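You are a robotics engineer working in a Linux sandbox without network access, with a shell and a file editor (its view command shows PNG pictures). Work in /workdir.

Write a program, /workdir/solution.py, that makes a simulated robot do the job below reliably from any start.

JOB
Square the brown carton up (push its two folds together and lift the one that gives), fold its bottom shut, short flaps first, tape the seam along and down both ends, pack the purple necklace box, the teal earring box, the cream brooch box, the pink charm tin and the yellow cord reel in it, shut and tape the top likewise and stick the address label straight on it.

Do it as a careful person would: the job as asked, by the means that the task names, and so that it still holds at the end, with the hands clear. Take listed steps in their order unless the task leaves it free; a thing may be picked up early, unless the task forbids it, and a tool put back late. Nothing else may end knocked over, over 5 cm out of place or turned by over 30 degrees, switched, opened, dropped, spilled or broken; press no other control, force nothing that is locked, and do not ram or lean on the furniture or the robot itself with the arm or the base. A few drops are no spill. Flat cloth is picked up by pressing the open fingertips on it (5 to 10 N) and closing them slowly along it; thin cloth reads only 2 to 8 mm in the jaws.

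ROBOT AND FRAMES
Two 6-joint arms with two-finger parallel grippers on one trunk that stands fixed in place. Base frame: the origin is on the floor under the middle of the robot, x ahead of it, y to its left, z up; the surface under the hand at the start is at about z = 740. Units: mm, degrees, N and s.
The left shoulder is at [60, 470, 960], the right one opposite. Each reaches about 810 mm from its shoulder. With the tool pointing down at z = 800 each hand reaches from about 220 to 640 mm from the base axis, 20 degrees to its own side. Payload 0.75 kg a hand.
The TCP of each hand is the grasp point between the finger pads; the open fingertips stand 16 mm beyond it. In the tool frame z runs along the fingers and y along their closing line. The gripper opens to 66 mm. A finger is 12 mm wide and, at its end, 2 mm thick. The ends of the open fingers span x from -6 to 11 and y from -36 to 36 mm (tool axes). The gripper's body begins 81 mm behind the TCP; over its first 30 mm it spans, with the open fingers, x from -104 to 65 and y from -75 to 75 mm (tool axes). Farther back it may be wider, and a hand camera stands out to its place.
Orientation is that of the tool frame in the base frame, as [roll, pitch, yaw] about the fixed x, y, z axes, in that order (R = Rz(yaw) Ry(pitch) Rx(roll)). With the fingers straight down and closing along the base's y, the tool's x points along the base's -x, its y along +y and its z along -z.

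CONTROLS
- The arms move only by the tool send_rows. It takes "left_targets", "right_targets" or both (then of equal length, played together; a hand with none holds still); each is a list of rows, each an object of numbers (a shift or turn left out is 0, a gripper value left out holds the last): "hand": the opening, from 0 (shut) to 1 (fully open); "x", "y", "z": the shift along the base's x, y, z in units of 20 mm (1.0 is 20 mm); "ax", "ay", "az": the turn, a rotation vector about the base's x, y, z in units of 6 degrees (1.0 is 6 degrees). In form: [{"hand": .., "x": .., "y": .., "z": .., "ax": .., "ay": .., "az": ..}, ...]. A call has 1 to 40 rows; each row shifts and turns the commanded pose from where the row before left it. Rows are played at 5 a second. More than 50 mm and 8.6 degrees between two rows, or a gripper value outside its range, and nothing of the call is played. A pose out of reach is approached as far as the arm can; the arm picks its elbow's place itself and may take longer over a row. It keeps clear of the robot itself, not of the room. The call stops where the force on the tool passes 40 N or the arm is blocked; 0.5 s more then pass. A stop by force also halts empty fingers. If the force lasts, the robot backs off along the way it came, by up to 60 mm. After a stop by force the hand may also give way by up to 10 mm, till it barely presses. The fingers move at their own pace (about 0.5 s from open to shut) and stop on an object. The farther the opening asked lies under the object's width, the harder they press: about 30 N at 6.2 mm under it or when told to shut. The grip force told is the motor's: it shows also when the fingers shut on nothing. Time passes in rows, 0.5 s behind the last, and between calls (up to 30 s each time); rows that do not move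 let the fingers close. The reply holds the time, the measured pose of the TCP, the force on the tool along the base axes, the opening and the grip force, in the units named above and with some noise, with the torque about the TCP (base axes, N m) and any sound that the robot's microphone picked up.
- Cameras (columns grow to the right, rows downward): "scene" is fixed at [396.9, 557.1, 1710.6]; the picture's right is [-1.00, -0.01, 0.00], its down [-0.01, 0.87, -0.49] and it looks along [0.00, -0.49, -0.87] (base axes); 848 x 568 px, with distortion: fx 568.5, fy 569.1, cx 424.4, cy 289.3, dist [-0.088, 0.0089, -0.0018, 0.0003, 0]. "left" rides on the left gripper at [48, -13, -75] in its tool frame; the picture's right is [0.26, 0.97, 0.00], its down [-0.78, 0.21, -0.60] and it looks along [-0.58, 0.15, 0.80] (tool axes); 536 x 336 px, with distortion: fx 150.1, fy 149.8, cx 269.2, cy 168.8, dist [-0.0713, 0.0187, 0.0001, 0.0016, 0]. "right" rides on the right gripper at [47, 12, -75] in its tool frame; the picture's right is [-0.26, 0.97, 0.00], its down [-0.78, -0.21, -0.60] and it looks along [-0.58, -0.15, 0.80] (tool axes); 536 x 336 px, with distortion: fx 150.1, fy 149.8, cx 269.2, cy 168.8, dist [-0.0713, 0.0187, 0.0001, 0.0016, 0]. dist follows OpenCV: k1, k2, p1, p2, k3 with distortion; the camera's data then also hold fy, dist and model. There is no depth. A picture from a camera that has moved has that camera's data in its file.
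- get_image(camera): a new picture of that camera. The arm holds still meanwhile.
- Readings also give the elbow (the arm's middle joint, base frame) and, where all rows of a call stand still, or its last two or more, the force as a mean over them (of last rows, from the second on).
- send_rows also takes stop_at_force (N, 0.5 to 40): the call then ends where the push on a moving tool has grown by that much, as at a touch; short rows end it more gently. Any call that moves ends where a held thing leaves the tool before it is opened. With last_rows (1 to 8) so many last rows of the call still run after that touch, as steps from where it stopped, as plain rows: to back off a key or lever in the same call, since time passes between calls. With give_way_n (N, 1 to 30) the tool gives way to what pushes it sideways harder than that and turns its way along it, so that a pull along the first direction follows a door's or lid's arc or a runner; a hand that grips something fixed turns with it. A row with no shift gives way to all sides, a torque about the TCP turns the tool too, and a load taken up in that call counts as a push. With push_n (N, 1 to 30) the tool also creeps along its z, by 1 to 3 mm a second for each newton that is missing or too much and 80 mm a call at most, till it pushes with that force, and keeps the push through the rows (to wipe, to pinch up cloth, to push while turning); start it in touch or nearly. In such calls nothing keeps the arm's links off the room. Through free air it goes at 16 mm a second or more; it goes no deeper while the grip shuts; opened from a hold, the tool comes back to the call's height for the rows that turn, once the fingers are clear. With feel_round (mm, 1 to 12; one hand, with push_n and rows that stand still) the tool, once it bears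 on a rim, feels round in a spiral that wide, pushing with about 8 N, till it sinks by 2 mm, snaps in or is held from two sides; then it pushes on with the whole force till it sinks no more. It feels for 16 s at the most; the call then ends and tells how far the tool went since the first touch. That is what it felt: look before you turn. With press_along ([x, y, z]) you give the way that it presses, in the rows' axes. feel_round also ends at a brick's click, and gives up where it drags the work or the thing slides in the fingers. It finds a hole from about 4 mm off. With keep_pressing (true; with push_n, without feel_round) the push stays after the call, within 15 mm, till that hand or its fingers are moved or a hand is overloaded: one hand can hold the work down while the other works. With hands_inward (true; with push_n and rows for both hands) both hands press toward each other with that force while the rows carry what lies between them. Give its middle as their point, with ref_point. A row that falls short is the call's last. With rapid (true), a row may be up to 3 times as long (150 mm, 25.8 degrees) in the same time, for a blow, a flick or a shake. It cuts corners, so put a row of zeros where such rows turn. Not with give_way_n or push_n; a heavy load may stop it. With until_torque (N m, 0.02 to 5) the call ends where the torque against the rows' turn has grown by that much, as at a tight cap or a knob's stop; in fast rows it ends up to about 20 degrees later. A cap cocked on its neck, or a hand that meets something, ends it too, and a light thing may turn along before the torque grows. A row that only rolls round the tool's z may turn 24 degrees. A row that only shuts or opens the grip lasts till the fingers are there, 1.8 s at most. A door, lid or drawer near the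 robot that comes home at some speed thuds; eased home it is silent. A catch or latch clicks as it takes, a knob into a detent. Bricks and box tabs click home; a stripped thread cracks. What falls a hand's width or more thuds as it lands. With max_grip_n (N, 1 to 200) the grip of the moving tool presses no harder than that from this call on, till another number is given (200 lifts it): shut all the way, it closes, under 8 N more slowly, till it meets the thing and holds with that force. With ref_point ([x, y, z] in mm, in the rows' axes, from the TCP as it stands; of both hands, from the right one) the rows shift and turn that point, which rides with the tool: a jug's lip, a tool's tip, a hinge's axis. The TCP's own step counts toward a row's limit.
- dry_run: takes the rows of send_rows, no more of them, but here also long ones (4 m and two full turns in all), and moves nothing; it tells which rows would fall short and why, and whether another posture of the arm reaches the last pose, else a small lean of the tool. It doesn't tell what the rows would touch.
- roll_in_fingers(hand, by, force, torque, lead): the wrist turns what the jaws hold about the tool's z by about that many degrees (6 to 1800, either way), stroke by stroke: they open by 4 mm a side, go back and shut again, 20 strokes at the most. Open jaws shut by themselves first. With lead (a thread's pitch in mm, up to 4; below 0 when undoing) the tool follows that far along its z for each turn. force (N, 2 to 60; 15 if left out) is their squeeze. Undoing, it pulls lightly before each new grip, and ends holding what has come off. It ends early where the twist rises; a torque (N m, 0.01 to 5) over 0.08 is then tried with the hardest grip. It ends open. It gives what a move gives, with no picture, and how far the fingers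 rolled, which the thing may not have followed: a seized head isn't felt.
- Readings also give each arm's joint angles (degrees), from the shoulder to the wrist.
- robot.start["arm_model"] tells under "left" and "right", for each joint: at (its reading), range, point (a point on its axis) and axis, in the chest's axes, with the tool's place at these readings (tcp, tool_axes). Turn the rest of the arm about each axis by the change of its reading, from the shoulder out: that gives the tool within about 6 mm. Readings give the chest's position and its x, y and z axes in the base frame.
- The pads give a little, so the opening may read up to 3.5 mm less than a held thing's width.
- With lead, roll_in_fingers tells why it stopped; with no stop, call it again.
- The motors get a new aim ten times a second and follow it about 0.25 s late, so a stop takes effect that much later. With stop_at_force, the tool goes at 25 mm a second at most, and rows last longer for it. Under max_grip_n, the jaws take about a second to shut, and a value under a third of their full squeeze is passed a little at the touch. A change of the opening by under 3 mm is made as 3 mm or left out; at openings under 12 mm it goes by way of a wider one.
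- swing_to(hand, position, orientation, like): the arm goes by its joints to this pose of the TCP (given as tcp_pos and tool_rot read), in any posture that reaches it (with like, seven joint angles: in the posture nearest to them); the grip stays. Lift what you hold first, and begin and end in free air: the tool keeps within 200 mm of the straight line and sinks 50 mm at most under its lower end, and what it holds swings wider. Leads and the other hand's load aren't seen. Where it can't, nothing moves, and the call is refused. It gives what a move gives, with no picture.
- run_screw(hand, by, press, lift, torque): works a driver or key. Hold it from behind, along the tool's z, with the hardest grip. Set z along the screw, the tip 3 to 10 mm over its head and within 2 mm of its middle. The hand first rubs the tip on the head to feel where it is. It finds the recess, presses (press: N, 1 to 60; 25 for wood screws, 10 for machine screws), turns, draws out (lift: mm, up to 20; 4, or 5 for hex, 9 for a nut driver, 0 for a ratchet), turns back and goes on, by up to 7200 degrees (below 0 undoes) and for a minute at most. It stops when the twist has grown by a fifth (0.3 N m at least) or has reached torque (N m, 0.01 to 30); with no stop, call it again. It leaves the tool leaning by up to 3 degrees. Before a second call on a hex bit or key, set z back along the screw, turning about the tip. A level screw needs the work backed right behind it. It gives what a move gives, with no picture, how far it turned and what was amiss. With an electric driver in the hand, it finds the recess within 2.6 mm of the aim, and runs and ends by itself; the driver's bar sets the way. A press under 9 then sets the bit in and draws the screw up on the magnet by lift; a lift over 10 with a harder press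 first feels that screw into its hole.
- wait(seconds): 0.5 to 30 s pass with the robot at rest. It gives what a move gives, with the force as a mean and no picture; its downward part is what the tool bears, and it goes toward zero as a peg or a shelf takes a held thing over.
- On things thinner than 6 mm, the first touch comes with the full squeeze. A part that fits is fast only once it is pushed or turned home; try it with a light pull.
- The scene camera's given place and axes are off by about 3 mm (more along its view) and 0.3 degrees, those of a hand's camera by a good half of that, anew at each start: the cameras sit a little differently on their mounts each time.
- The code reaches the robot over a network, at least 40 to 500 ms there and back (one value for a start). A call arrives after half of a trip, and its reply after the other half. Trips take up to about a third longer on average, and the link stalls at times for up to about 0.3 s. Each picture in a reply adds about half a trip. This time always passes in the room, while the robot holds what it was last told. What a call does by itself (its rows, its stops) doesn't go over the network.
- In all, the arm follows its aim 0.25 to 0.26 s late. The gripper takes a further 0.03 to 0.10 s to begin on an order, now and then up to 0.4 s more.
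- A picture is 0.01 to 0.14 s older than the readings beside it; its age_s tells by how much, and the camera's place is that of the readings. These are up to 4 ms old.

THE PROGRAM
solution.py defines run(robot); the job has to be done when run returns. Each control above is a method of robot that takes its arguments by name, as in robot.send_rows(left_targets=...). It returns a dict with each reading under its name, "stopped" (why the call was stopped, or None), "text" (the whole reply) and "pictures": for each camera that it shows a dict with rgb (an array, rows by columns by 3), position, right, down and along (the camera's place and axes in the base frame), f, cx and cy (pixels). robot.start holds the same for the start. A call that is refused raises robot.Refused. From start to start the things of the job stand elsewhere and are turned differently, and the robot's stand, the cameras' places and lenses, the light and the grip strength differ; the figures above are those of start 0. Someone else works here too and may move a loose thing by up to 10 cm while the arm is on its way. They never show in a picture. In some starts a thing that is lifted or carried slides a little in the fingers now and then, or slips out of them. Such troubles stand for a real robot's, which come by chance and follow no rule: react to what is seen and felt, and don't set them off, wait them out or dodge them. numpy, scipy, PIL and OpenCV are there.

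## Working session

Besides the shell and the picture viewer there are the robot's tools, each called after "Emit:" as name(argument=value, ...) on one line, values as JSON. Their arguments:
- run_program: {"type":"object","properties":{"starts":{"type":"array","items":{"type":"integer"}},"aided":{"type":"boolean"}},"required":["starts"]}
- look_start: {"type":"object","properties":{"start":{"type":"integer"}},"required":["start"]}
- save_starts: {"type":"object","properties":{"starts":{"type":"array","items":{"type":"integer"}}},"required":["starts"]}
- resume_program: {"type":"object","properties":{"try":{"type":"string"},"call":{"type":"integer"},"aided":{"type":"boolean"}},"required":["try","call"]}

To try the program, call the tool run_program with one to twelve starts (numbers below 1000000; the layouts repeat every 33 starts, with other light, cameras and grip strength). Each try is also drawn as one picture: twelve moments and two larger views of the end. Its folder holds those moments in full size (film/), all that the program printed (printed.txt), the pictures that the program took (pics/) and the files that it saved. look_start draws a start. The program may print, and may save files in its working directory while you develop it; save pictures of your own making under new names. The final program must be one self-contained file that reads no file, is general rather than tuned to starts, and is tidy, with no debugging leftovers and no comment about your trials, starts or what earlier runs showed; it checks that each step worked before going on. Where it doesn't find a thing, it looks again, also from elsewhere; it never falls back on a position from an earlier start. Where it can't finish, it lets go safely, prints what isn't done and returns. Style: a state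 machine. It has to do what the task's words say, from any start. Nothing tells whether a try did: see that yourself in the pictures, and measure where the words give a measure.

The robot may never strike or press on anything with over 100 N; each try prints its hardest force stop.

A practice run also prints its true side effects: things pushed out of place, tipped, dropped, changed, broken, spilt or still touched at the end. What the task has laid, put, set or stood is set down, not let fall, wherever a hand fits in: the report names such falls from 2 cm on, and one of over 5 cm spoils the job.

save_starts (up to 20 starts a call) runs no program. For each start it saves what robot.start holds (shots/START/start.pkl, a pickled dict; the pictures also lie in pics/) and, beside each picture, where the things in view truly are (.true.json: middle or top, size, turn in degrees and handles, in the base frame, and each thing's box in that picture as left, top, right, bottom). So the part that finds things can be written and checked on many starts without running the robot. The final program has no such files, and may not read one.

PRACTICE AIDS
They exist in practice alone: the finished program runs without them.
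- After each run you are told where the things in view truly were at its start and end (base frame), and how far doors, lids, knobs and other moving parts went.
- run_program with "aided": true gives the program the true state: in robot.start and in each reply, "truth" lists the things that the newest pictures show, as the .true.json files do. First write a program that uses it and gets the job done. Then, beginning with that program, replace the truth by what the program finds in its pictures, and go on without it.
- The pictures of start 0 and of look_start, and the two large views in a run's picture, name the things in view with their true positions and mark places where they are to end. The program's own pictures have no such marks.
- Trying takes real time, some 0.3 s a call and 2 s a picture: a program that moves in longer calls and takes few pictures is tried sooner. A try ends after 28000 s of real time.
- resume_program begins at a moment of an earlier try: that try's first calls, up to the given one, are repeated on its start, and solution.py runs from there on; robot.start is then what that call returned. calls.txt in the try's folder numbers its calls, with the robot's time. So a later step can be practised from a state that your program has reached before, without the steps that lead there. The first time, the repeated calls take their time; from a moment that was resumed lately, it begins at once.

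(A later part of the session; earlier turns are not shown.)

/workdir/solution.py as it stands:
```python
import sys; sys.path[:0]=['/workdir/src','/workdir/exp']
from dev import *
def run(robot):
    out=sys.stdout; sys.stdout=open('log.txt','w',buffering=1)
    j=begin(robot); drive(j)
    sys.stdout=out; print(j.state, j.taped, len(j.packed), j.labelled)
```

```bash
cd /workdir && ls && wc -l src/*.py && cat build.py
```

```text
build.py
exp
layouts
mont.py
old
pics
runs
shots
solution.py
src
start0
states
v
   249 src/arms.py
   176 src/bodies.py
    34 src/camtools.py
   182 src/dev.py
   104 src/dev0.py
   102 src/edges.py
   307 src/eyes.py
   174 src/geom.py
  1038 src/job.py
    63 src/mock.py
   194 src/room.py
   167 src/sight.py
    62 src/vision0.py
   170 src/ways.py
  3022 total
"""Joins src/*.py into one file without the development notes."""
import re, sys, ast
out = ['''"""Squares a carton up, folds and tapes its bottom, packs five things in it, shuts and tapes its top and labels it.

Lengths are in mm, angles in degrees and forces in N; a pose is a 4 x 4 matrix in the base frame.
"""
''']
for name in 'geom bodies arms room ways sight edges eyes job'.split():
    text = open(f'/workdir/src/{name}.py').read()
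    lines = [l for l in text.split('\n') if not re.match(r'from \w+ import \*', l) and 'self.note(' not in l]
    out.append('\n'.join(lines).strip('\n') + '\n\n\n')
code = ''.join(out).rstrip('\n') + '\n'
tree = ast.parse(code)
names = [n.id for n in ast.walk(tree) if isinstance(n, ast.Name) and isinstance(n.ctx, ast.Load)]
names += [n.attr for n in ast.walk(tree) if isinstance(n, ast.Attribute) and isinstance(n.ctx, ast.Load)] + [n.value for n in ast.walk(tree) if isinstance(n, ast.Constant) and isinstance(n.value, str)]
for n in ast.walk(tree):
    if isinstance(n, (ast.FunctionDef, ast.ClassDef)) and n.name not in names and n.name not in ('run', '__init__'): print('unused', n.name)
    if isinstance(n, ast.Attribute) and isinstance(n.ctx, ast.Store) and n.attr not in names: print('unused attr', n.attr)
    if isinstance(n, ast.FunctionDef):
        used = {m.id for m in ast.walk(n) if isinstance(m, ast.Name) and isinstance(m.ctx, ast.Load)}
        made = {m.id for m in ast.walk(n) if isinstance(m, ast.Name) and isinstance(m.ctx, ast.Store)} | {a.arg for a in n.args.args}
        if made - used - {'_', 'self'}: print('unused in', n.name, made - used - {'_', 'self'})
tops = [m.id for n in tree.body if isinstance(n, ast.Assign) for t in n.targets for m in ast.walk(t) if isinstance(m, ast.Name) and isinstance(m.ctx, ast.Store)] + [n.name for n in tree.body if hasattr(n, 'name')]
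print('unused', [t for t in tops if t not in names], 'twice', {t for t in tops if tops.count(t) > 1}, len(code.split('\n')), 'lines, longest', max(map(len, code.split('\n'))))
open(sys.argv[1] if len(sys.argv) > 1 else '/workdir/solution.py', 'w').write(code)
```

```bash
cd /workdir && cat src/room.py
```

```text
from arms import *

# ---------------------------------------------------------------- room

PLATFORM = block((-500, 180), (-600, 600), (600, 833), name="platform")
LEVER = vec(8, 7, 6, 2.5, 3.5, 1.5)        # about how many mm of the hand's way one degree of each joint makes
ROAMING = np.array([[-110, -70, 25, -165, 10, -168], [110, 68, 165, 165, 118, 168]], float)
REACH = 590.0
GIRTH = np.r_[85, np.full(12, 40)]          # the radius of the arm at its elbow, and elsewhere


def other(side):
    return "left" if side == "right" else "right"


def body(arm, q=None, loaded=True):
    """An arm with what it holds, as boxes."""
    q = arm.aimed if q is None else q
    _, elbow, wrist = forward(arm.side, q + arm.offsets)
    parts = PALM + finger_boxes(arm.opening) + [part.moved(arm.hold) for part in (arm.load.parts if arm.load and loaded else ())]
    T = arm.true(q)
    return [part.moved(T, "hand") for part in parts] + [beam(shoulder(arm.side), elbow, 100), beam(elbow, wrist, 70)]


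def off_line(P, a, b):
    """How far points (rows, points, 3) lie from one line piece for each row."""
    a, d = a[:, None], (b - a)[:, None]
    s = np.clip(((P - a) * d).sum(-1) / (d * d).sum(-1), 0, 1)
    return np.linalg.norm(P - a - s[..., None] * d, axis=-1).min(1)


class Room:
    """What stands where, and how the arms get past it."""

    def __init__(self, arms):
        self.arm = arms
        self.things = {}

    def boxes(self, but=()):
        held = [arm.load for arm in self.arm.values()]
        out = [PLATFORM] + [box for thing in self.things.values() if not any(thing is load for load in held) for box in thing.boxes()]
        return [box for box in out if not any(word in box.name for word in but)]

    def clearance(self, side, Q, boxes, opening=None, most=60.0):
        """For rows of joint readings, how near the arm comes to some boxes, and the hand to its own arm."""
        arm = self.arm[side]
        T, elbow, wrist = forward(side, np.atleast_2d(Q) + arm.offsets)
        local = [fingers(arm.opening if opening is None else opening), PALM_POINTS]
        local = np.vstack(local + [apply(arm.hold, part.frame()) for part in (arm.load.parts if arm.load else ())])
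        P = apply(arm.stand, local @ T[:, :3, :3].transpose(0, 2, 1) + T[:, None, :3, 3])
        middle = P.mean(1)
        radius = np.linalg.norm(local - local.mean(0), axis=1).max()
        limbs = np.concatenate([np.linspace(elbow, wrist, 9, axis=1), np.linspace(shoulder(side), elbow, 7, axis=1)[:, 3:]], 1)
        outer = P[:, local[:, 2] > -150]
        base = np.tile(shoulder(side), (len(T), 1))
        out = np.minimum.reduce([np.full(len(T), most), 2 * (off_line(outer, elbow, wrist) - 25),
                                 off_line(outer, base, elbow) - 50, off_line(P, base, base - Z * 120) - 75])
        for box in boxes:
            near = box.distance(middle) < radius + out
            if near.any():
                out[near] = np.minimum(out[near], box.distance(P[near]).min(1))
            out = np.minimum(out, (box.distance(limbs) - (GIRTH if box.name != "hand" else 40)).min(1))
        return out

    def ease(self, side, Q):
        """How far, in about mm, joint readings are from the ends of the arm's range."""
        Q = np.atleast_2d(Q)
        reach = np.linalg.norm(forward(side, Q + self.arm[side].offsets)[2] - shoulder(side), axis=1)
        return min((REACH - reach.max()) / 2, (JOINT_HI - 3 - Q).min(), (Q - JOINT_LO - 3).min(), Q[:, 4].min() - 8)

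    def rate(self, ways, but=(), opening=None, boxes=None):
        """The least room that one or both hands have along lists of poses; very low if they cannot follow them."""
        runs = {side: [self.arm[side].solve(T) for T in way] for side, way in ways.items()}
        if any(q is None for run in runs.values() for q in run):
            return -1000.0
        runs = {side: np.array(run) for side, run in runs.items()}
        if any(np.abs(np.diff(run, axis=0)).max(initial=0) > 150 for run in runs.values()):
            return -500.0
        boxes = self.boxes(but) if boxes is None else boxes
        least = min(min(self.ease(side, run), self.clearance(side, run, boxes, opening).min()) for side, run in runs.items())
        if len(runs) == 2:
            for left, right in zip(runs["left"], runs["right"]):
                least = min(least, self.clearance("left", left, body(self.arm["right"], right), opening)[0] / 2)
        return least

    def ways_out(self, side, q):
        """Joint readings a little way back, up and to the arm's own side."""
        arm = self.arm[side]
        T = arm.true(q)
        ways = (-T[:3, 2], Z, unit(Z - T[:3, 2] + 1e-6), unit(Z + Y * SIDE[side]), Y * SIDE[side])
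        out = [arm.solve(shifted(T, way * by)) for way in ways for by in (40, 90)]
        return [far for far in out if far is not None and np.abs(far - q).max() < 60]

    def route(self, side, goal, boxes):
        """Joint readings that lead to a goal past some boxes, as wide of them as can be."""
        for margin, attempts in ((22, 150), (15, 400), (8, 800)):
            if path := self.search(side, goal, boxes, float(margin), attempts):
                return path
        raise Trouble(f"the {side} arm finds no clear way")

    def search(self, side, goal, boxes, margin, attempts):
        start = self.arm[side].aimed
        ends = np.array([start, goal])
        room = self.clearance(side, ends, boxes) - 2

        def clear(a, b):
            Q = np.linspace(a, b, 2 + int(np.linalg.norm((b - a) * LEVER) / 16))
            need = np.minimum(margin, (room + 0.12 * np.linalg.norm((Q[:, None] - ends) * LEVER, axis=2)).min(1))
            return all(np.all(self.clearance(side, Q[k::4], boxes, most=margin) >= need[k::4]) for k in (1, 3, 0, 2) if k < len(Q))

        if clear(start, goal):
            return [goal]
        rng = np.random.default_rng(1)
        trees = [[[q]] + [[q, out] for out in self.ways_out(side, q) if clear(q, out)] for q in ends]
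        for attempt in range(attempts):
            grown, met = trees[attempt % 2], trees[1 - attempt % 2]
            spread = 100 + min(2 * attempt, 300)
            middle = start + rng.random() * (goal - start) if rng.random() < 0.6 else grown[rng.integers(len(grown))][-1]
            aimed = middle + rng.normal(size=6) * spread / LEVER / 1.5 - vec(0, 8, 0, 0, 0, 0)
            aimed = np.clip(aimed, *ROAMING)
            branch = min(grown, key=lambda path: np.linalg.norm((path[-1] - aimed) * LEVER))
            q = branch[-1] + (aimed - branch[-1]) * min(1, rng.choice((220, 120, 50)) / (np.linalg.norm((aimed - branch[-1]) * LEVER) + 1e-6))
            if self.ease(side, q) < 0 or not clear(branch[-1], q):
                continue
            grown.append(branch + [q])
            link = min(met, key=lambda path: np.linalg.norm((path[-1] - q) * LEVER))
            if clear(q, link[-1]):
                path = grown[-1] + link[::-1]
                return self.shorten(path[::-1] if attempt % 2 else path, clear)[1:]
        return None

    @staticmethod
    def shorten(path, clear):
        out, i = path[:1], 0
        while i < len(path) - 1:
            i = next(k for k in range(len(path) - 1, i, -1) if k == i + 1 or clear(path[i], path[k]))
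            out.append(path[i])
        for share in (0.5, 0.5, 0.3):
            for k in range(1, len(out) - 1):
                q = out[k] + share * ((out[k - 1] + out[k + 1]) / 2 - out[k])
                if clear(out[k - 1], q) and clear(q, out[k + 1]):
                    out[k] = q
        return out

    def inset(self, name, P):
        """How far points lie inside the rim of the table or the board, as seen from above."""
        top = self.things[name].boxes()[0]
        return (top.half[:2] - np.abs(apply(inv(top.T), P)[:, :2])).min(1)

    def ground(self, box):
        """The height of what a box would stand on there; None if it would lie over a rim."""
        on_board, on_table = (self.inset(name, box.frame()) > 5 for name in ("board", "table"))
        return TABLE + 2 * SHAPES["board"][0].half[2] if on_board.all() else TABLE if on_table.all() and not on_board.any() else None

    def space(self, boxes, but=()):
        """How near some boxes come to the loose things in the room."""
        P = np.vstack([box.frame() for box in boxes])
        return min(box.distance(P).min() for box in self.boxes(("table",) + tuple(but)))


class Mover(Hands):
    """Hands that know the room."""

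    def __init__(self, robot):
        super().__init__(robot)
        self.room = Room(self.arm)

    def travel(self, left=None, right=None, jaws=None, but=(), step=45.0):
        """Takes one or both hands through free air to a pose."""
        goals = {side: self.arm[side].solve(T) for side, T in (("left", left), ("right", right)) if T is not None}
        if any(q is None for q in goals.values()):
            raise Trouble("a hand cannot reach its place")
        for side, opening in (jaws or {}).items():
            self.arm[side].opening = opening
        room, boxes = self.room, self.room.boxes(but)
        for _ in range(3):
            order = sorted(goals, key=lambda s: -room.clearance(s, goals[s], body(self.arm[other(s)]))[0])
            routes, at = {}, {side: arm.aimed for side, arm in self.arm.items()}
            for side in order:
                routes[side] = room.route(side, goals[side], boxes + body(self.arm[other(side)], at[other(side)]))
                at[side] = goals[side]
            runs = self.spread(routes, step)
            together = len(runs) == 2 and all(room.clearance("left", a, body(self.arm["right"], b))[0] > 45
                                              for a, b in zip(runs["left"], runs["right"]))
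            batches = [runs] if together else [self.spread({side: routes[side]}, step) for side in order]
            if not any(self.glide(batch, {s: o for s, o in (jaws or {}).items() if s in batch}) for batch in batches):
                break
        else:
            raise Trouble("an arm is stopped on its way")
        for side in goals:
            if self.arm[side].lost or gap(self.arm[side].at, self.arm[side].goal)[0] > 12:
                T = self.arm[side].goal
                self.arm[side].resync()
                self.free(**{side: T})
```

```bash
cd /workdir && sed -n 1,420p src/job.py
```

```text
from eyes import *

# ---------------------------------------------------------------- the job

PARK = {side: watching(side, (370, 0, 830), 380) for side in SIDE}
GAZES = (((330, 260, 1000), 50, -60, -120), ((255, 235, 1000), 30, 0, 60), ((370, 380, 1040), 38, 0, 0), ((420, 400, 950), 0, 0, 180),
         ((500, 280, 920), 45, -60, -120), ((300, 90, 1040), 32, 0, 0), ((510, 110, 910), 30, -90, 60), ((250, -30, 910), 50, 0, 0),
         ((250, 110, 910), 30, 90, 60), ((300, 60, 1000), 10, 0, 150))
WIDE_GAZES = 9, 2, 5             # those that show most of a hand's own side of the table
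WORK, SEAM = vec(356, -64), -31.0
FOLDING, PACKING = vec(350, -15), vec(360, 20)
SHUT = 84.0                      # short flaps that stand at less would jam the long ones
FLOOR = TABLE + 8
SLOTS = dict(zip(GOODS, ((28, 0, 0), (-29, 32, 0), (-29, -32, 0), (0, 28, 32), (0, -28, 30))))       # along, across, up
SLACK = 20.0                     # how much wider than the folds the fingertips come down
OPENING = ((15, 14, 23, 0), (25, 9, 23, 0), (35, 5, 26, 1), (45, 2, 30, 2), (60, 0, 37, 4), (80, 0, 44, 7),
           (100, 0, 47, 9))                                                                             # corner, squeeze, lean, lift
LANDING = ((112, None, 48, 48), (124, None, 48, 48), (136, None, 48, 48), (124, 36, 48, 48), (114, 28, 45, 46),
           (106, 20, 41, 44), (100, 12, 37, 42), (96, 6, 35, 42), (92, 2.5, 35, 42))                   # corner, roll, leans
GUN_GRIP = by_handle(-38, 40)
RIM = LENGTH / 2 + CARD + ROLLER_RADIUS          # from the carton's middle to the roller's on an end wall
FAR_SLANT, NEAR_SLANT = 205.0, 124.0
TAIL = 50.0                      # how far the roller goes down the near wall
HOLDING = -Z * 20                # the push that keeps the flaps shut and the carton in its place
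UNKNOWN = [block((180, 800), (-750, 600), (600, 835)), block((-500, 1000), (-900, -620), (600, 1800)),
           block((0, 400), (-330, 250), (-100, 0), pose((665, 0, TABLE), rot(Y, -50)))]     # where things may stand before they are seen
MOST_TRIES = 6
PIN, DABS = ((33, 55), (33, 22), (33, 0)), (47, 28, 9, -9, -28, -47)      # along the label, and above it
WITHDRAWAL = (-20, 0, 3), (-45, 0, 10), (-55, 0, 40)                     # how the hand that has laid the label leaves it
TAPE_TRIES = ((0, 0), (0, 4), (14, 2), (-14, 2))         # how far off the seam, and how much harder


class Job:
    """The state machine. Each state does one step and names the next; check looks at the carton and finds what it needs."""

    def __init__(self, hands, eyes):
        self.hands, self.eyes, self.room, self.arm = hands, eyes, hands.room, hands.arm
        self.things = self.room.things
        self.state, self.stage = "survey", None
        self.tries, self.chosen = collections.Counter(), collections.Counter()
        self.guesses = []                # how else the carton may lie, if the last step went wrong
        self.unseen = 0                  # how often in a row it was looked for in vain
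        self.folded = set()              # the flaps that the hands have begun to bend in
        self.stuck = set()               # the ends whose flaps some tape holds down
        self.taped, self.doubted, self.packed = [], [], []
        self.homes = {}                  # where things were taken from
        self.astray = np.eye(4)          # from where the gun lies to its own place
        self.aside = 0.0                 # how far off the seam the gun is led
        self.packing = PACKING
        self.stowing = self.pinched = self.label_place = None
        self.labelled = False

    def step(self):
        self.stage = self.state, len(self.taped), len(self.packed)
        self.tries[self.stage] += 1
        most = MOST_TRIES * (6 if self.state in ("check", "recover", "make_room") else 1)
        try:
            self.state = "give_up" if self.tries[self.stage] > most else getattr(self, self.state)()
        except (Trouble, ArithmeticError, LookupError, TypeError, ValueError) as trouble:
            if not isinstance(trouble, Trouble): self.note("Error", __import__("traceback").format_exc()[-600:])
            print(f"{self.state}: {trouble}")
            self.state = {"give_up": "finish", "finish": None, "survey": "survey"}.get(self.state, "recover")

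    def tried(self, state):
        """How often a state has been entered since the job last got further."""
        return self.tries[state, len(self.taped), len(self.packed)]

    def check(self):
        """Looks at the carton and names the step that it needs next."""
        views = self.watch()
        carton = self.carton
        if not views:
            self.unseen += 1
            return "recover" if self.unseen < 3 else "give_up"
        self.guesses, self.unseen = [], 0
        if not carton.stands():
            return "stand_upright" if self.taped else "stand_up" if carton.corner > 55 else "make_room"
        end = upper(carton)
        if self.packed and carton.flaps[TOP, "left"] < 20: self.note("in", [round(self.eyes.coloured(views, n, self.things[n].T), 2) for n in self.packed[-1:]])
        if end in self.taped and end not in self.doubted and self.label_place is None and not self.eyes.tape_on(views, carton):
            self.taped.remove(end)
            self.doubted.append(end)
        if end in self.taped:
            if end == BOTTOM:
                return "flip"
            if sum(gap(self.astray, np.eye(4))) > 42 and self.tried("shift_gun") < 2:
                return "shift_gun"
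            if self.label_place is not None:
                self.label_place = self.eyes.label_on(views, self.label_place)
            return "fetch_label" if self.label_place is None else "finish" if self.labelled else "smooth_label"
        short, long = (sorted(carton.flaps[end, wall] for wall in pair) for pair in (SHORT, LONG))
        off, askew = gap(carton.T, self.station())
        if long[1] >= 25:
            cramped = off > 30 or self.room_to_tape() < 3 - 3 * self.tried("line_up")
            return "fold_long" if long[0] < 25 else "line_up" if cramped and self.tried("line_up") < 4 else "fetch_gun"
        if (off > 25 or askew > 8) and self.tried("drag") < 3 and (end == BOTTOM or short[0] < 25):
            return "drag"
        if end == TOP and len(self.packed) < len(GOODS):
            return "spread" if long[1] > -45 and self.tried("spread") < 2 else "take_goods"
        return "fold_short" if short[0] < (SHUT if self.tried("fold_short") < 4 else 45) else "fold_long"

    def station(self):
        """The pose at which the standing carton is best worked on, as its flaps stand."""
        carton, end = self.carton, upper(self.carton)
        short, long = ([carton.flaps[end, wall] for wall in pair] for pair in (SHORT, LONG))
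        if max(long) >= 25 or end == BOTTOM and min(short) >= SHUT:
            place, seam = WORK, SEAM
        else:
            place, seam = (self.packing, SEAM) if end == TOP else (FOLDING, 90)
        return pose((*place, carton.T[2, 3]), rot(Z, wrap(seam - heading(carton.T[:3, 0]), 180)) @ carton.T[:3, :3])

    def recover(self):
        """Stops pressing, lets go of the carton, draws both hands back and goes on with what they still hold."""
        hands = self.hands
        for side, arm in self.arm.items():
            if arm.load and arm.jaws < 12:
                arm.load.T = shifted(arm.load.T, (arm.at @ arm.hold - arm.load.T)[:3, 3] * [1, 1, 0])
                arm.load, arm.weight = None, 0.0
            if not arm.load and arm.squeeze > 5 and not (side == "right" and self.pinched is not None):
                hands.grip(**{side: min(arm.jaws + 25, OPEN)}, max_grip_n=200)
        hands.move(push={side: 0 * Z for side in SIDE}, least=3)
        for side, arm in self.arm.items():
            for _ in range(2):
                ways = [shifted(arm.goal, way * 35) for way in (unit(Z - arm.goal[:3, 2] + 1e-6), Z, -arm.goal[:3, 2], Y * SIDE[side])]
                way, room = best(ways, lambda T: self.rate({side: [T]}), 5)
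                if room > -100:
                    hands.move(**{side: way}, step=8)
        self.see()
        if self.arm["left"].load:
            return "stow_goods" if self.stowing and self.tries[self.stage] % 3 and gap(self.carton.T, self.station())[0] < 30 else "shift_goods"
        return "return_gun" if self.arm["right"].load else "check" if self.pinched is None else "lay_label"

    def give_up(self):
        """Puts back what the hands hold."""
        if self.arm["right"].load:
            self.return_gun()
        if self.arm["left"].load:
            self.set_down(self.homes[self.arm["left"].load.name])
        return "finish"

    def finish(self):
        """Says what is not done, and leaves the hands open and clear."""
        undone = ["taping the bottom"] * (BOTTOM not in self.taped) + [f"packing the {name}" for name in GOODS if name not in self.packed]
        undone += ["taping the top"] * (TOP not in self.taped) + ["sticking the label on"] * (not self.labelled)
        print("Not done: " + ", ".join(undone) + "." if undone else "The carton is packed, taped and labelled.")
        self.hands.travel(**PARK, jaws={side: OPEN for side in SIDE if not self.arm[side].load})
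        return None

    @property
    def carton(self):
        return self.things["carton"]

    def expect(self, T=None, corner=None, **flaps):
        """Notes what has become of the carton."""
        self.guesses += [self.carton] * (T is not None)
        self.things["carton"] = carton = self.carton.copy(T, corner)
        carton.flaps.update({(upper(carton), wall): angle for wall, angle in flaps.items()})

    def goals(self, *sides):
        return {side: self.arm[side].goal for side in sides or SIDE}

    def rate(self, ways, but=(), opening=None):
        return self.room.rate(ways, but, opening)

    def choose(self, choices, rate, enough):
        """The first choice that leaves enough room, or else most; one that this step has tried before counts for less."""
        k = best(range(len(choices)), lambda k: min(rate(choices[k]), enough) - 5 * self.chosen[self.stage, k], enough)[0]
        self.note("chose", k, rate(choices[k]))
        self.chosen[self.stage, k] += 1
        return choices[k]

    def see(self):
        """Looks at the carton from where the hands are. Gives the pictures if they show it."""
        views = self.eyes.look("scene", *SIDE)
        carton = self.eyes.carton(views, [self.carton] + self.guesses, None if upper(self.carton) in self.stuck else self.folded)
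        if carton:
            self.things["carton"] = carton
        return carton and views

    def watch(self):
        """Both hands stand back and look at the carton, from elsewhere if they don't see it."""
        middle = self.carton.T[:3, 3] * [1, 1, 0] + Z * min(self.carton.T[2, 3] + 30, 860)
        for target in (middle, vec(400, -20, 840), vec(460, -20, 800)):
            poses = {side: watching(side, target) for side in SIDE}
            if self.rate(together([poses])) > 0:
                self.hands.travel(**poses, jaws={side: 0 for side in SIDE})
                if views := self.see():
                    return views
        print("The carton is not where it was.")
        return not self.taped and self.eyes.find("carton", self.eyes.look("scene", *SIDE)) and self.see()

    def approach(self, poses, opening):
        self.hands.travel(**poses, jaws={side: opening for side in poses})
        self.still_standing()

    def still_standing(self):
        """Makes sure, just before the hands close in, that the carton is where it was seen."""
        carton = self.eyes.carton(self.eyes.look("scene", *SIDE), [self.carton]) or self.carton
        off, askew = gap(carton.T, self.carton.T)
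        if off < 12 and askew < 5:
            return carton
        if self.tries[self.stage] > 3:
            return self.carton
        self.expect(carton.T)
        raise Trouble("the carton has been moved")

    def sight(self, side, name, hover):
        """Looks at a thing from close by, again if it is not where it was, and with both hands from afar if it is gone."""
        thing = self.things[name]
        for k in WIDE_GAZES:
            before = thing.T
            if self.rate({side: [T := hover(thing)]}) > -10:
                self.hands.travel(**{side: T}, jaws={side: OPEN})
                if self.eyes.thing(name, "scene", side):
                    if np.linalg.norm(before[:3, 3] - thing.T[:3, 3]) < 20:
                        return thing
                    continue
            poses = [{side: shifted(gaze(side, *GAZES[k]), vec(0, SIDE[side], 1) * by), other(side): PARK[other(side)]} for by in (0, 30, 60)]
            self.hands.travel(**best(poses, lambda both: self.rate(together([both]), (), 0), 15)[0], jaws={side: 0})
            self.eyes.thing(name, "scene", *SIDE)
        raise Trouble(f"the {name} is not to be found")

    def still_there(self, side, thing):
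        """Makes sure, just before a hand closes in, that a thing lies where it was seen."""
        before = thing.T
        seen = self.eyes.thing(thing.name, "scene", side) or self.tries[self.stage] > 2
        if not seen or np.linalg.norm(before[:3, 3] - thing.T[:3, 3]) > 7:
            raise Trouble(f"the {thing.name} has been moved")
        thing.T = before

    def still_holding(self, side):
        if self.arm[side].jaws < 12:
            raise Trouble(f"the {self.arm[side].load.name} has slipped out")

    def seize(self, width, *sides, **options):
        """Shuts the jaws, and makes sure that they hold something of a width."""
        self.hands.grip(**{side: 0 for side in sides}, **options)
        if not all(max(width - 6, 1) < self.arm[side].jaws < width + 4 for side in sides):
            raise Trouble("the jaws have missed, and read " + " and ".join(f"{self.arm[side].jaws:.0f} mm" for side in sides))

    def overlook(self, side, thing):
        """A pose from which a hand sees a thing from close by."""
        p = thing.T[:3, 3]
        ways = [(rot(Z, turn) @ level(shoulder(side) - p), lean) for lean in (10, 25, 40) for turn in (0, 90 * SIDE[side], -90 * SIDE[side])]
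        poses = [place(Z * 150, p, aim(leaning(way, lean), x=-way * sign)) for way, lean in ways for sign in (1, -1)]
        return best(poses, lambda T: self.rate({side: [T]}, (), OPEN), 15)[0]

    def survey(self):
        """Both hands look at the table from many poses, to learn where they truly are and where the things lie."""
        views, again = [], self.tries[self.stage] - 1
        self.things.clear()
        self.things["unknown"] = Thing("unknown", np.eye(4), UNKNOWN)
        for k in range(len(GAZES)):
            poses = {side: shifted(gaze(side, *GAZES[k - late]), Z * 12 * again) for side, late in zip(SIDE, (0, len(GAZES) // 2))}
            self.hands.travel(**poses, jaws={side: 0 for side in SIDE})
            views += self.eyes.look(*SIDE, *["scene"] * (k in (2, 7)))
        del self.things["unknown"]
        if missing := self.eyes.survey(views):
            raise Trouble("not found: " + ", ".join(missing))
        return "check"

    # ------------------------------------------------------------ squaring up

    def room_at_folds(self, carton):
        """How much room the hands have to get under the folds of the lying carton."""
        poses = hooks(carton, (23, 23), SLACK, {side: p[2] - 2 for side, p in folds(carton).items()})
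        inset = self.room.inset("table", np.array(list(folds(carton).values()))).min()
        return min(inset - 45, self.rate(together([lifted(poses, 60), poses]), ("table", "carton"), OPEN))

    def make_room(self):
        """Slides the flat carton to where both folds can be got at, unless they can be where it lies."""
        carton, room = self.carton, self.room_at_folds(self.carton)
        if room >= 3 or carton.corner > 12 or self.tries[self.stage] > 3 + 2 * self.tried("square"):
            return "square"
        middle, yaw = carton.T[:3, 3], heading(carton.T[:3, 0])
        places = [shifted(turn_about(middle, Z, turn - yaw) @ carton.T, vec(x, y, middle[2]) - middle)
                  for x in range(380, 520, 20) for y in range(-110, 50, 10) for turn in range(60, 121, 10)]
        places.sort(key=lambda T: np.dot(gap(carton.T, T), (1, 3)))

        def rate(T):
            moved = carton.copy(T)
            space = self.room.space(moved.boxes(), ("carton",))
            return space - 100 if space < 8 else self.room_at_folds(moved)

        goal, most = best(places, rate, 9)
        self.note("room", room, most, goal[:2, 3], heading(goal[:3, 0]))
        if most < room + 3:
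            return "square"
        self.slide(goal, middle * [1, 1, 0] + Z * (TABLE + 10), level(carton.T[:3, 0]) * 110, 40)
        return "check"

    def slide(self, goal, middle, apart, above):
        """Both hands press on the carton, to either side of its middle, and slide it over the table."""
        hands = self.hands
        moves = [blend(self.carton.T, goal, s) @ inv(self.carton.T) for s in np.linspace(0, 1, 6)]

        def ways(choice):
            out = {}
            for side, (lean, roll) in zip(SIDE, choice):
                way = apart * SIDE[side]
                T = fingertips(middle + way, aim(leaning(way, lean), x=-way) @ rot(Z, roll))
                out[side] = [shifted(T, Z * above)] + [M @ T for M in moves]
            return out

        stances = [(lean, roll) for lean in (7, 15, 23) for roll in (0, 90, -90)] + [(33, 0), (43, 0), (53, 0)]
        left, right = ([stance for stance in stances if self.rate({side: ways((stance, stance))[side]}, ("carton", "table"), 20) > 6] or stances[-3:]
                       for side in SIDE)
        poses = ways(best([(a, b) for a in left for b in right], lambda choice: self.rate(ways(choice), ("carton", "table"), 20), 8)[0])
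        self.note("slide", self.rate(poses, ("carton", "table"), 20))
        self.approach(ends(poses, 0), 20)
        self.expect(goal)
        hands.move(**ends(poses, 1), step=8, rest=0)
        hands.move(push={side: -Z * 14 for side in SIDE}, least=3)
        hands.move(**{side: way[2:] for side, way in poses.items()}, step=8, turn=3)
        last = ends(poses, -1)
        hands.move(**{side: shifted(T, np.clip((T - self.arm[side].at)[:3, 3], -12, 12) * [1, 1, 0]) for side, T in last.items()}, step=4)
        hands.move(**lifted(last, 12), push={side: 0 * Z for side in SIDE}, step=4, rest=0)
        hands.move(**lifted(last, above), step=12)

    def square(self):
        """Pushes the two folds together, lifts them as they give, bends the tube past square and lays it down."""
        hands, flat = self.hands, self.carton
        along, thuds = level(flat.T[:3, 0]), hands.heard["thud"]
        inward = {side: -along * SIDE[side] for side in SIDE}

        def edges():
            return {side: apply(self.arm[side].at, EDGE) for side in SIDE}

        def squeeze(force):
            return {side: inward[side] * force for side in SIDE}

        def hooked(tube):
            apart, wanted = (np.linalg.norm(both["left"] - both["right"]) for both in (edges(), folds(tube)))
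            if apart < wanted - 18 or hands.heard["thud"] > thuds:
                raise Trouble("a hand has slipped off its fold")

        ajar = flat.corner > 8
        rise = {"left": 0.0, "right": WIDTH * sind(flat.corner) * ajar}
        start = hooks(flat, (23, 23), SLACK, {side: TABLE + rise[side] for side in SIDE})
        self.approach(lifted(start, 50), OPEN)
        hands.free(**lifted(start, 18), step=12)
        hands.touch(-Z, 20, **lifted({"left": start["left"]} if ajar else start, 8))
        table = {side: edges()["left" if ajar else side][2] for side in SIDE}
        if max(table.values()) > TABLE + 9:
            raise Trouble("a hand has come down on something")
        height = table["right"] + max(2.5, rise["right"] - 3)
        hands.move(right=hooks(flat, (23, 23), SLACK, {side: height for side in SIDE})["right"], step=4)
        for _ in range(4):
            off = 0.6 * (height - edges()["right"][2])
            hands.move(right=shifted(self.arm["right"].goal, inward["right"] * SLACK / 5 + Z * off), step=3, rest=2)
            self.note(edges(), [round(np.linalg.norm(arm.force)) for arm in self.arm.values()])
        hands.move(push=squeeze(5 if ajar else 12), least=4)
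        self.note(edges(), [round(np.linalg.norm(arm.force)) for arm in self.arm.values()])
        toward = -level(flat.T[:3, 2])
        for force in () if ajar else (16, 20, 24):
            hands.move(left=shifted(self.arm["left"].goal, toward * 3), right=shifted(self.arm["right"].goal, toward * 3 + Z * 5),
                       push=squeeze(force), least=4)
        self.note("pinched", table, edges(), [round(np.linalg.norm(arm.force)) for arm in self.arm.values()])
        hooked(flat)
        self.guesses += [lying(apply(flat.T, (-LENGTH / 2 + WIDTH * cosd(flat.corner) / 2, 0, 0)), along, corner, 0) for corner in (2, 20, 40)]
        floor = np.mean(list(table.values())) - 1.5
        middle = sum(edges().values()) / 2

        def raised(corner, lift=0.0):
            tube = lying(Z * (floor + lift), along, corner, even_roll(corner))
            return tube.copy(shifted(tube.T, (middle - tube.T[:3, 3]) * [1, 1, 0]))

        for corner, force, lean, lift in [step for step in OPENING if step[0] > flat.corner]:
            hands.move(**hooks(raised(corner, lift), (lean, lean), -5), push=squeeze(force), step=6, turn=3, rest=0)
            hooked(raised(corner))

        def landing(crease):
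            tubes = [lying(vec(*crease, floor + 6 * (corner > 110)), Y, corner, roll or even_roll(corner)) for corner, roll, *_ in LANDING]
            return tubes, [hooks(tube, step[2:], -5) for tube, step in zip(tubes, LANDING)]

        def rate(crease):
            tubes, poses = landing(crease)
            away = {side: shifted(T, Y * SIDE[side] * 20) for side, T in poses[-1].items()}
            return min(self.room.space(tubes[-1].boxes(), ("carton",)) - 10, self.rate(together(poses[2::3] + [away]), ("table", "carton"), OPEN))

        crease, _ = best([(x, y) for y in range(-140, -250, -15) for x in (470, 490, 450)], rate, 10)
        tubes, poses = landing(crease)
        here, there = raised(100, 9), lying(vec(*crease, floor + 9), Y, 100, even_roll(100))
        carry = [hooks(here.copy(blend(here.T, there.T, s)), (47, 47), -5) for s in np.linspace(0, 1, 6)]
        self.guesses += [lying(vec(*crease, TABLE + CARD), Y, corner, 0) for corner in (20, 45, 65, 120)]
        self.things["carton"] = lying(vec(*crease, TABLE + CARD), Y, 85, 0)
        hands.move(**together(carry), step=6, turn=3, rest=0)
        hooked(there)
        hands.move(**together(poses[:3]), step=6, turn=3, rest=15)
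        hooked(tubes[2])
        hands.move(**together(poses[3:]), step=6, turn=3)
        hands.move(left=shifted(self.arm["left"].goal, Y * 20), step=4)
        hands.move(left=shifted(self.arm["left"].goal, Z * 80), right=shifted(self.arm["right"].goal, -Y * 45), step=6)
        return "check"

    def upend(self, end, among, goals, staggers):
        """Takes the lying carton by two flaps at the end that faces the robot, and stands it with that end up."""
        hands, carton = self.hands, self.carton
        walls = {side: carton.facing(Y * SIDE[side], among) for side in SIDE}
        up = max((sign * axis for axis in np.eye(3)[:2] for sign in (1, -1)), key=lambda axis: carton.T[2, :3] @ axis)

        def grips(carton, pitch, stagger, depth=18):
            way = carton.T[:3, :3] @ up
            flaps = {side: carton.flap(end, wall, 0) for side, wall in walls.items()}
            return {side: pose(apply(F, Z * (FLAP - depth)) + way * stagger * SIDE[side], aim(-F[:3, 2] * cosd(pitch) - way * sind(pitch), x=-way))
                    for side, F in flaps.items()}

        def plan(goal, pitch, stagger):
            path = tumble(carton.copy(corner=90), goal)
            grip, R = grips(carton, pitch, stagger), aim(-Z, x=-goal[:3, :3] @ up)
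            leave = [{side: pose(T[:3, 3], R) for side, T in grips(path[-1], 0, stagger, depth).items()} for depth in (10, -30)]
            return [{side: backed(T, 45) for side, T in grip.items()}, grip], [grips(step, pitch, stagger) for step in path], leave

        def rate(choice):
            space = self.room.space(carton.copy(choice[0]).boxes(), ("carton",))
            return space - 100 if space < 10 else self.rate(together(sum(plan(*choice), [])), ("carton",), 40)

        choice = self.choose([(goal, pitch, stagger) for goal in goals for stagger in staggers for pitch in (30, 26, 34, 22)], rate, 12)
        (near, grip), way, leave = plan(*choice)
        self.approach(near, 40)
```

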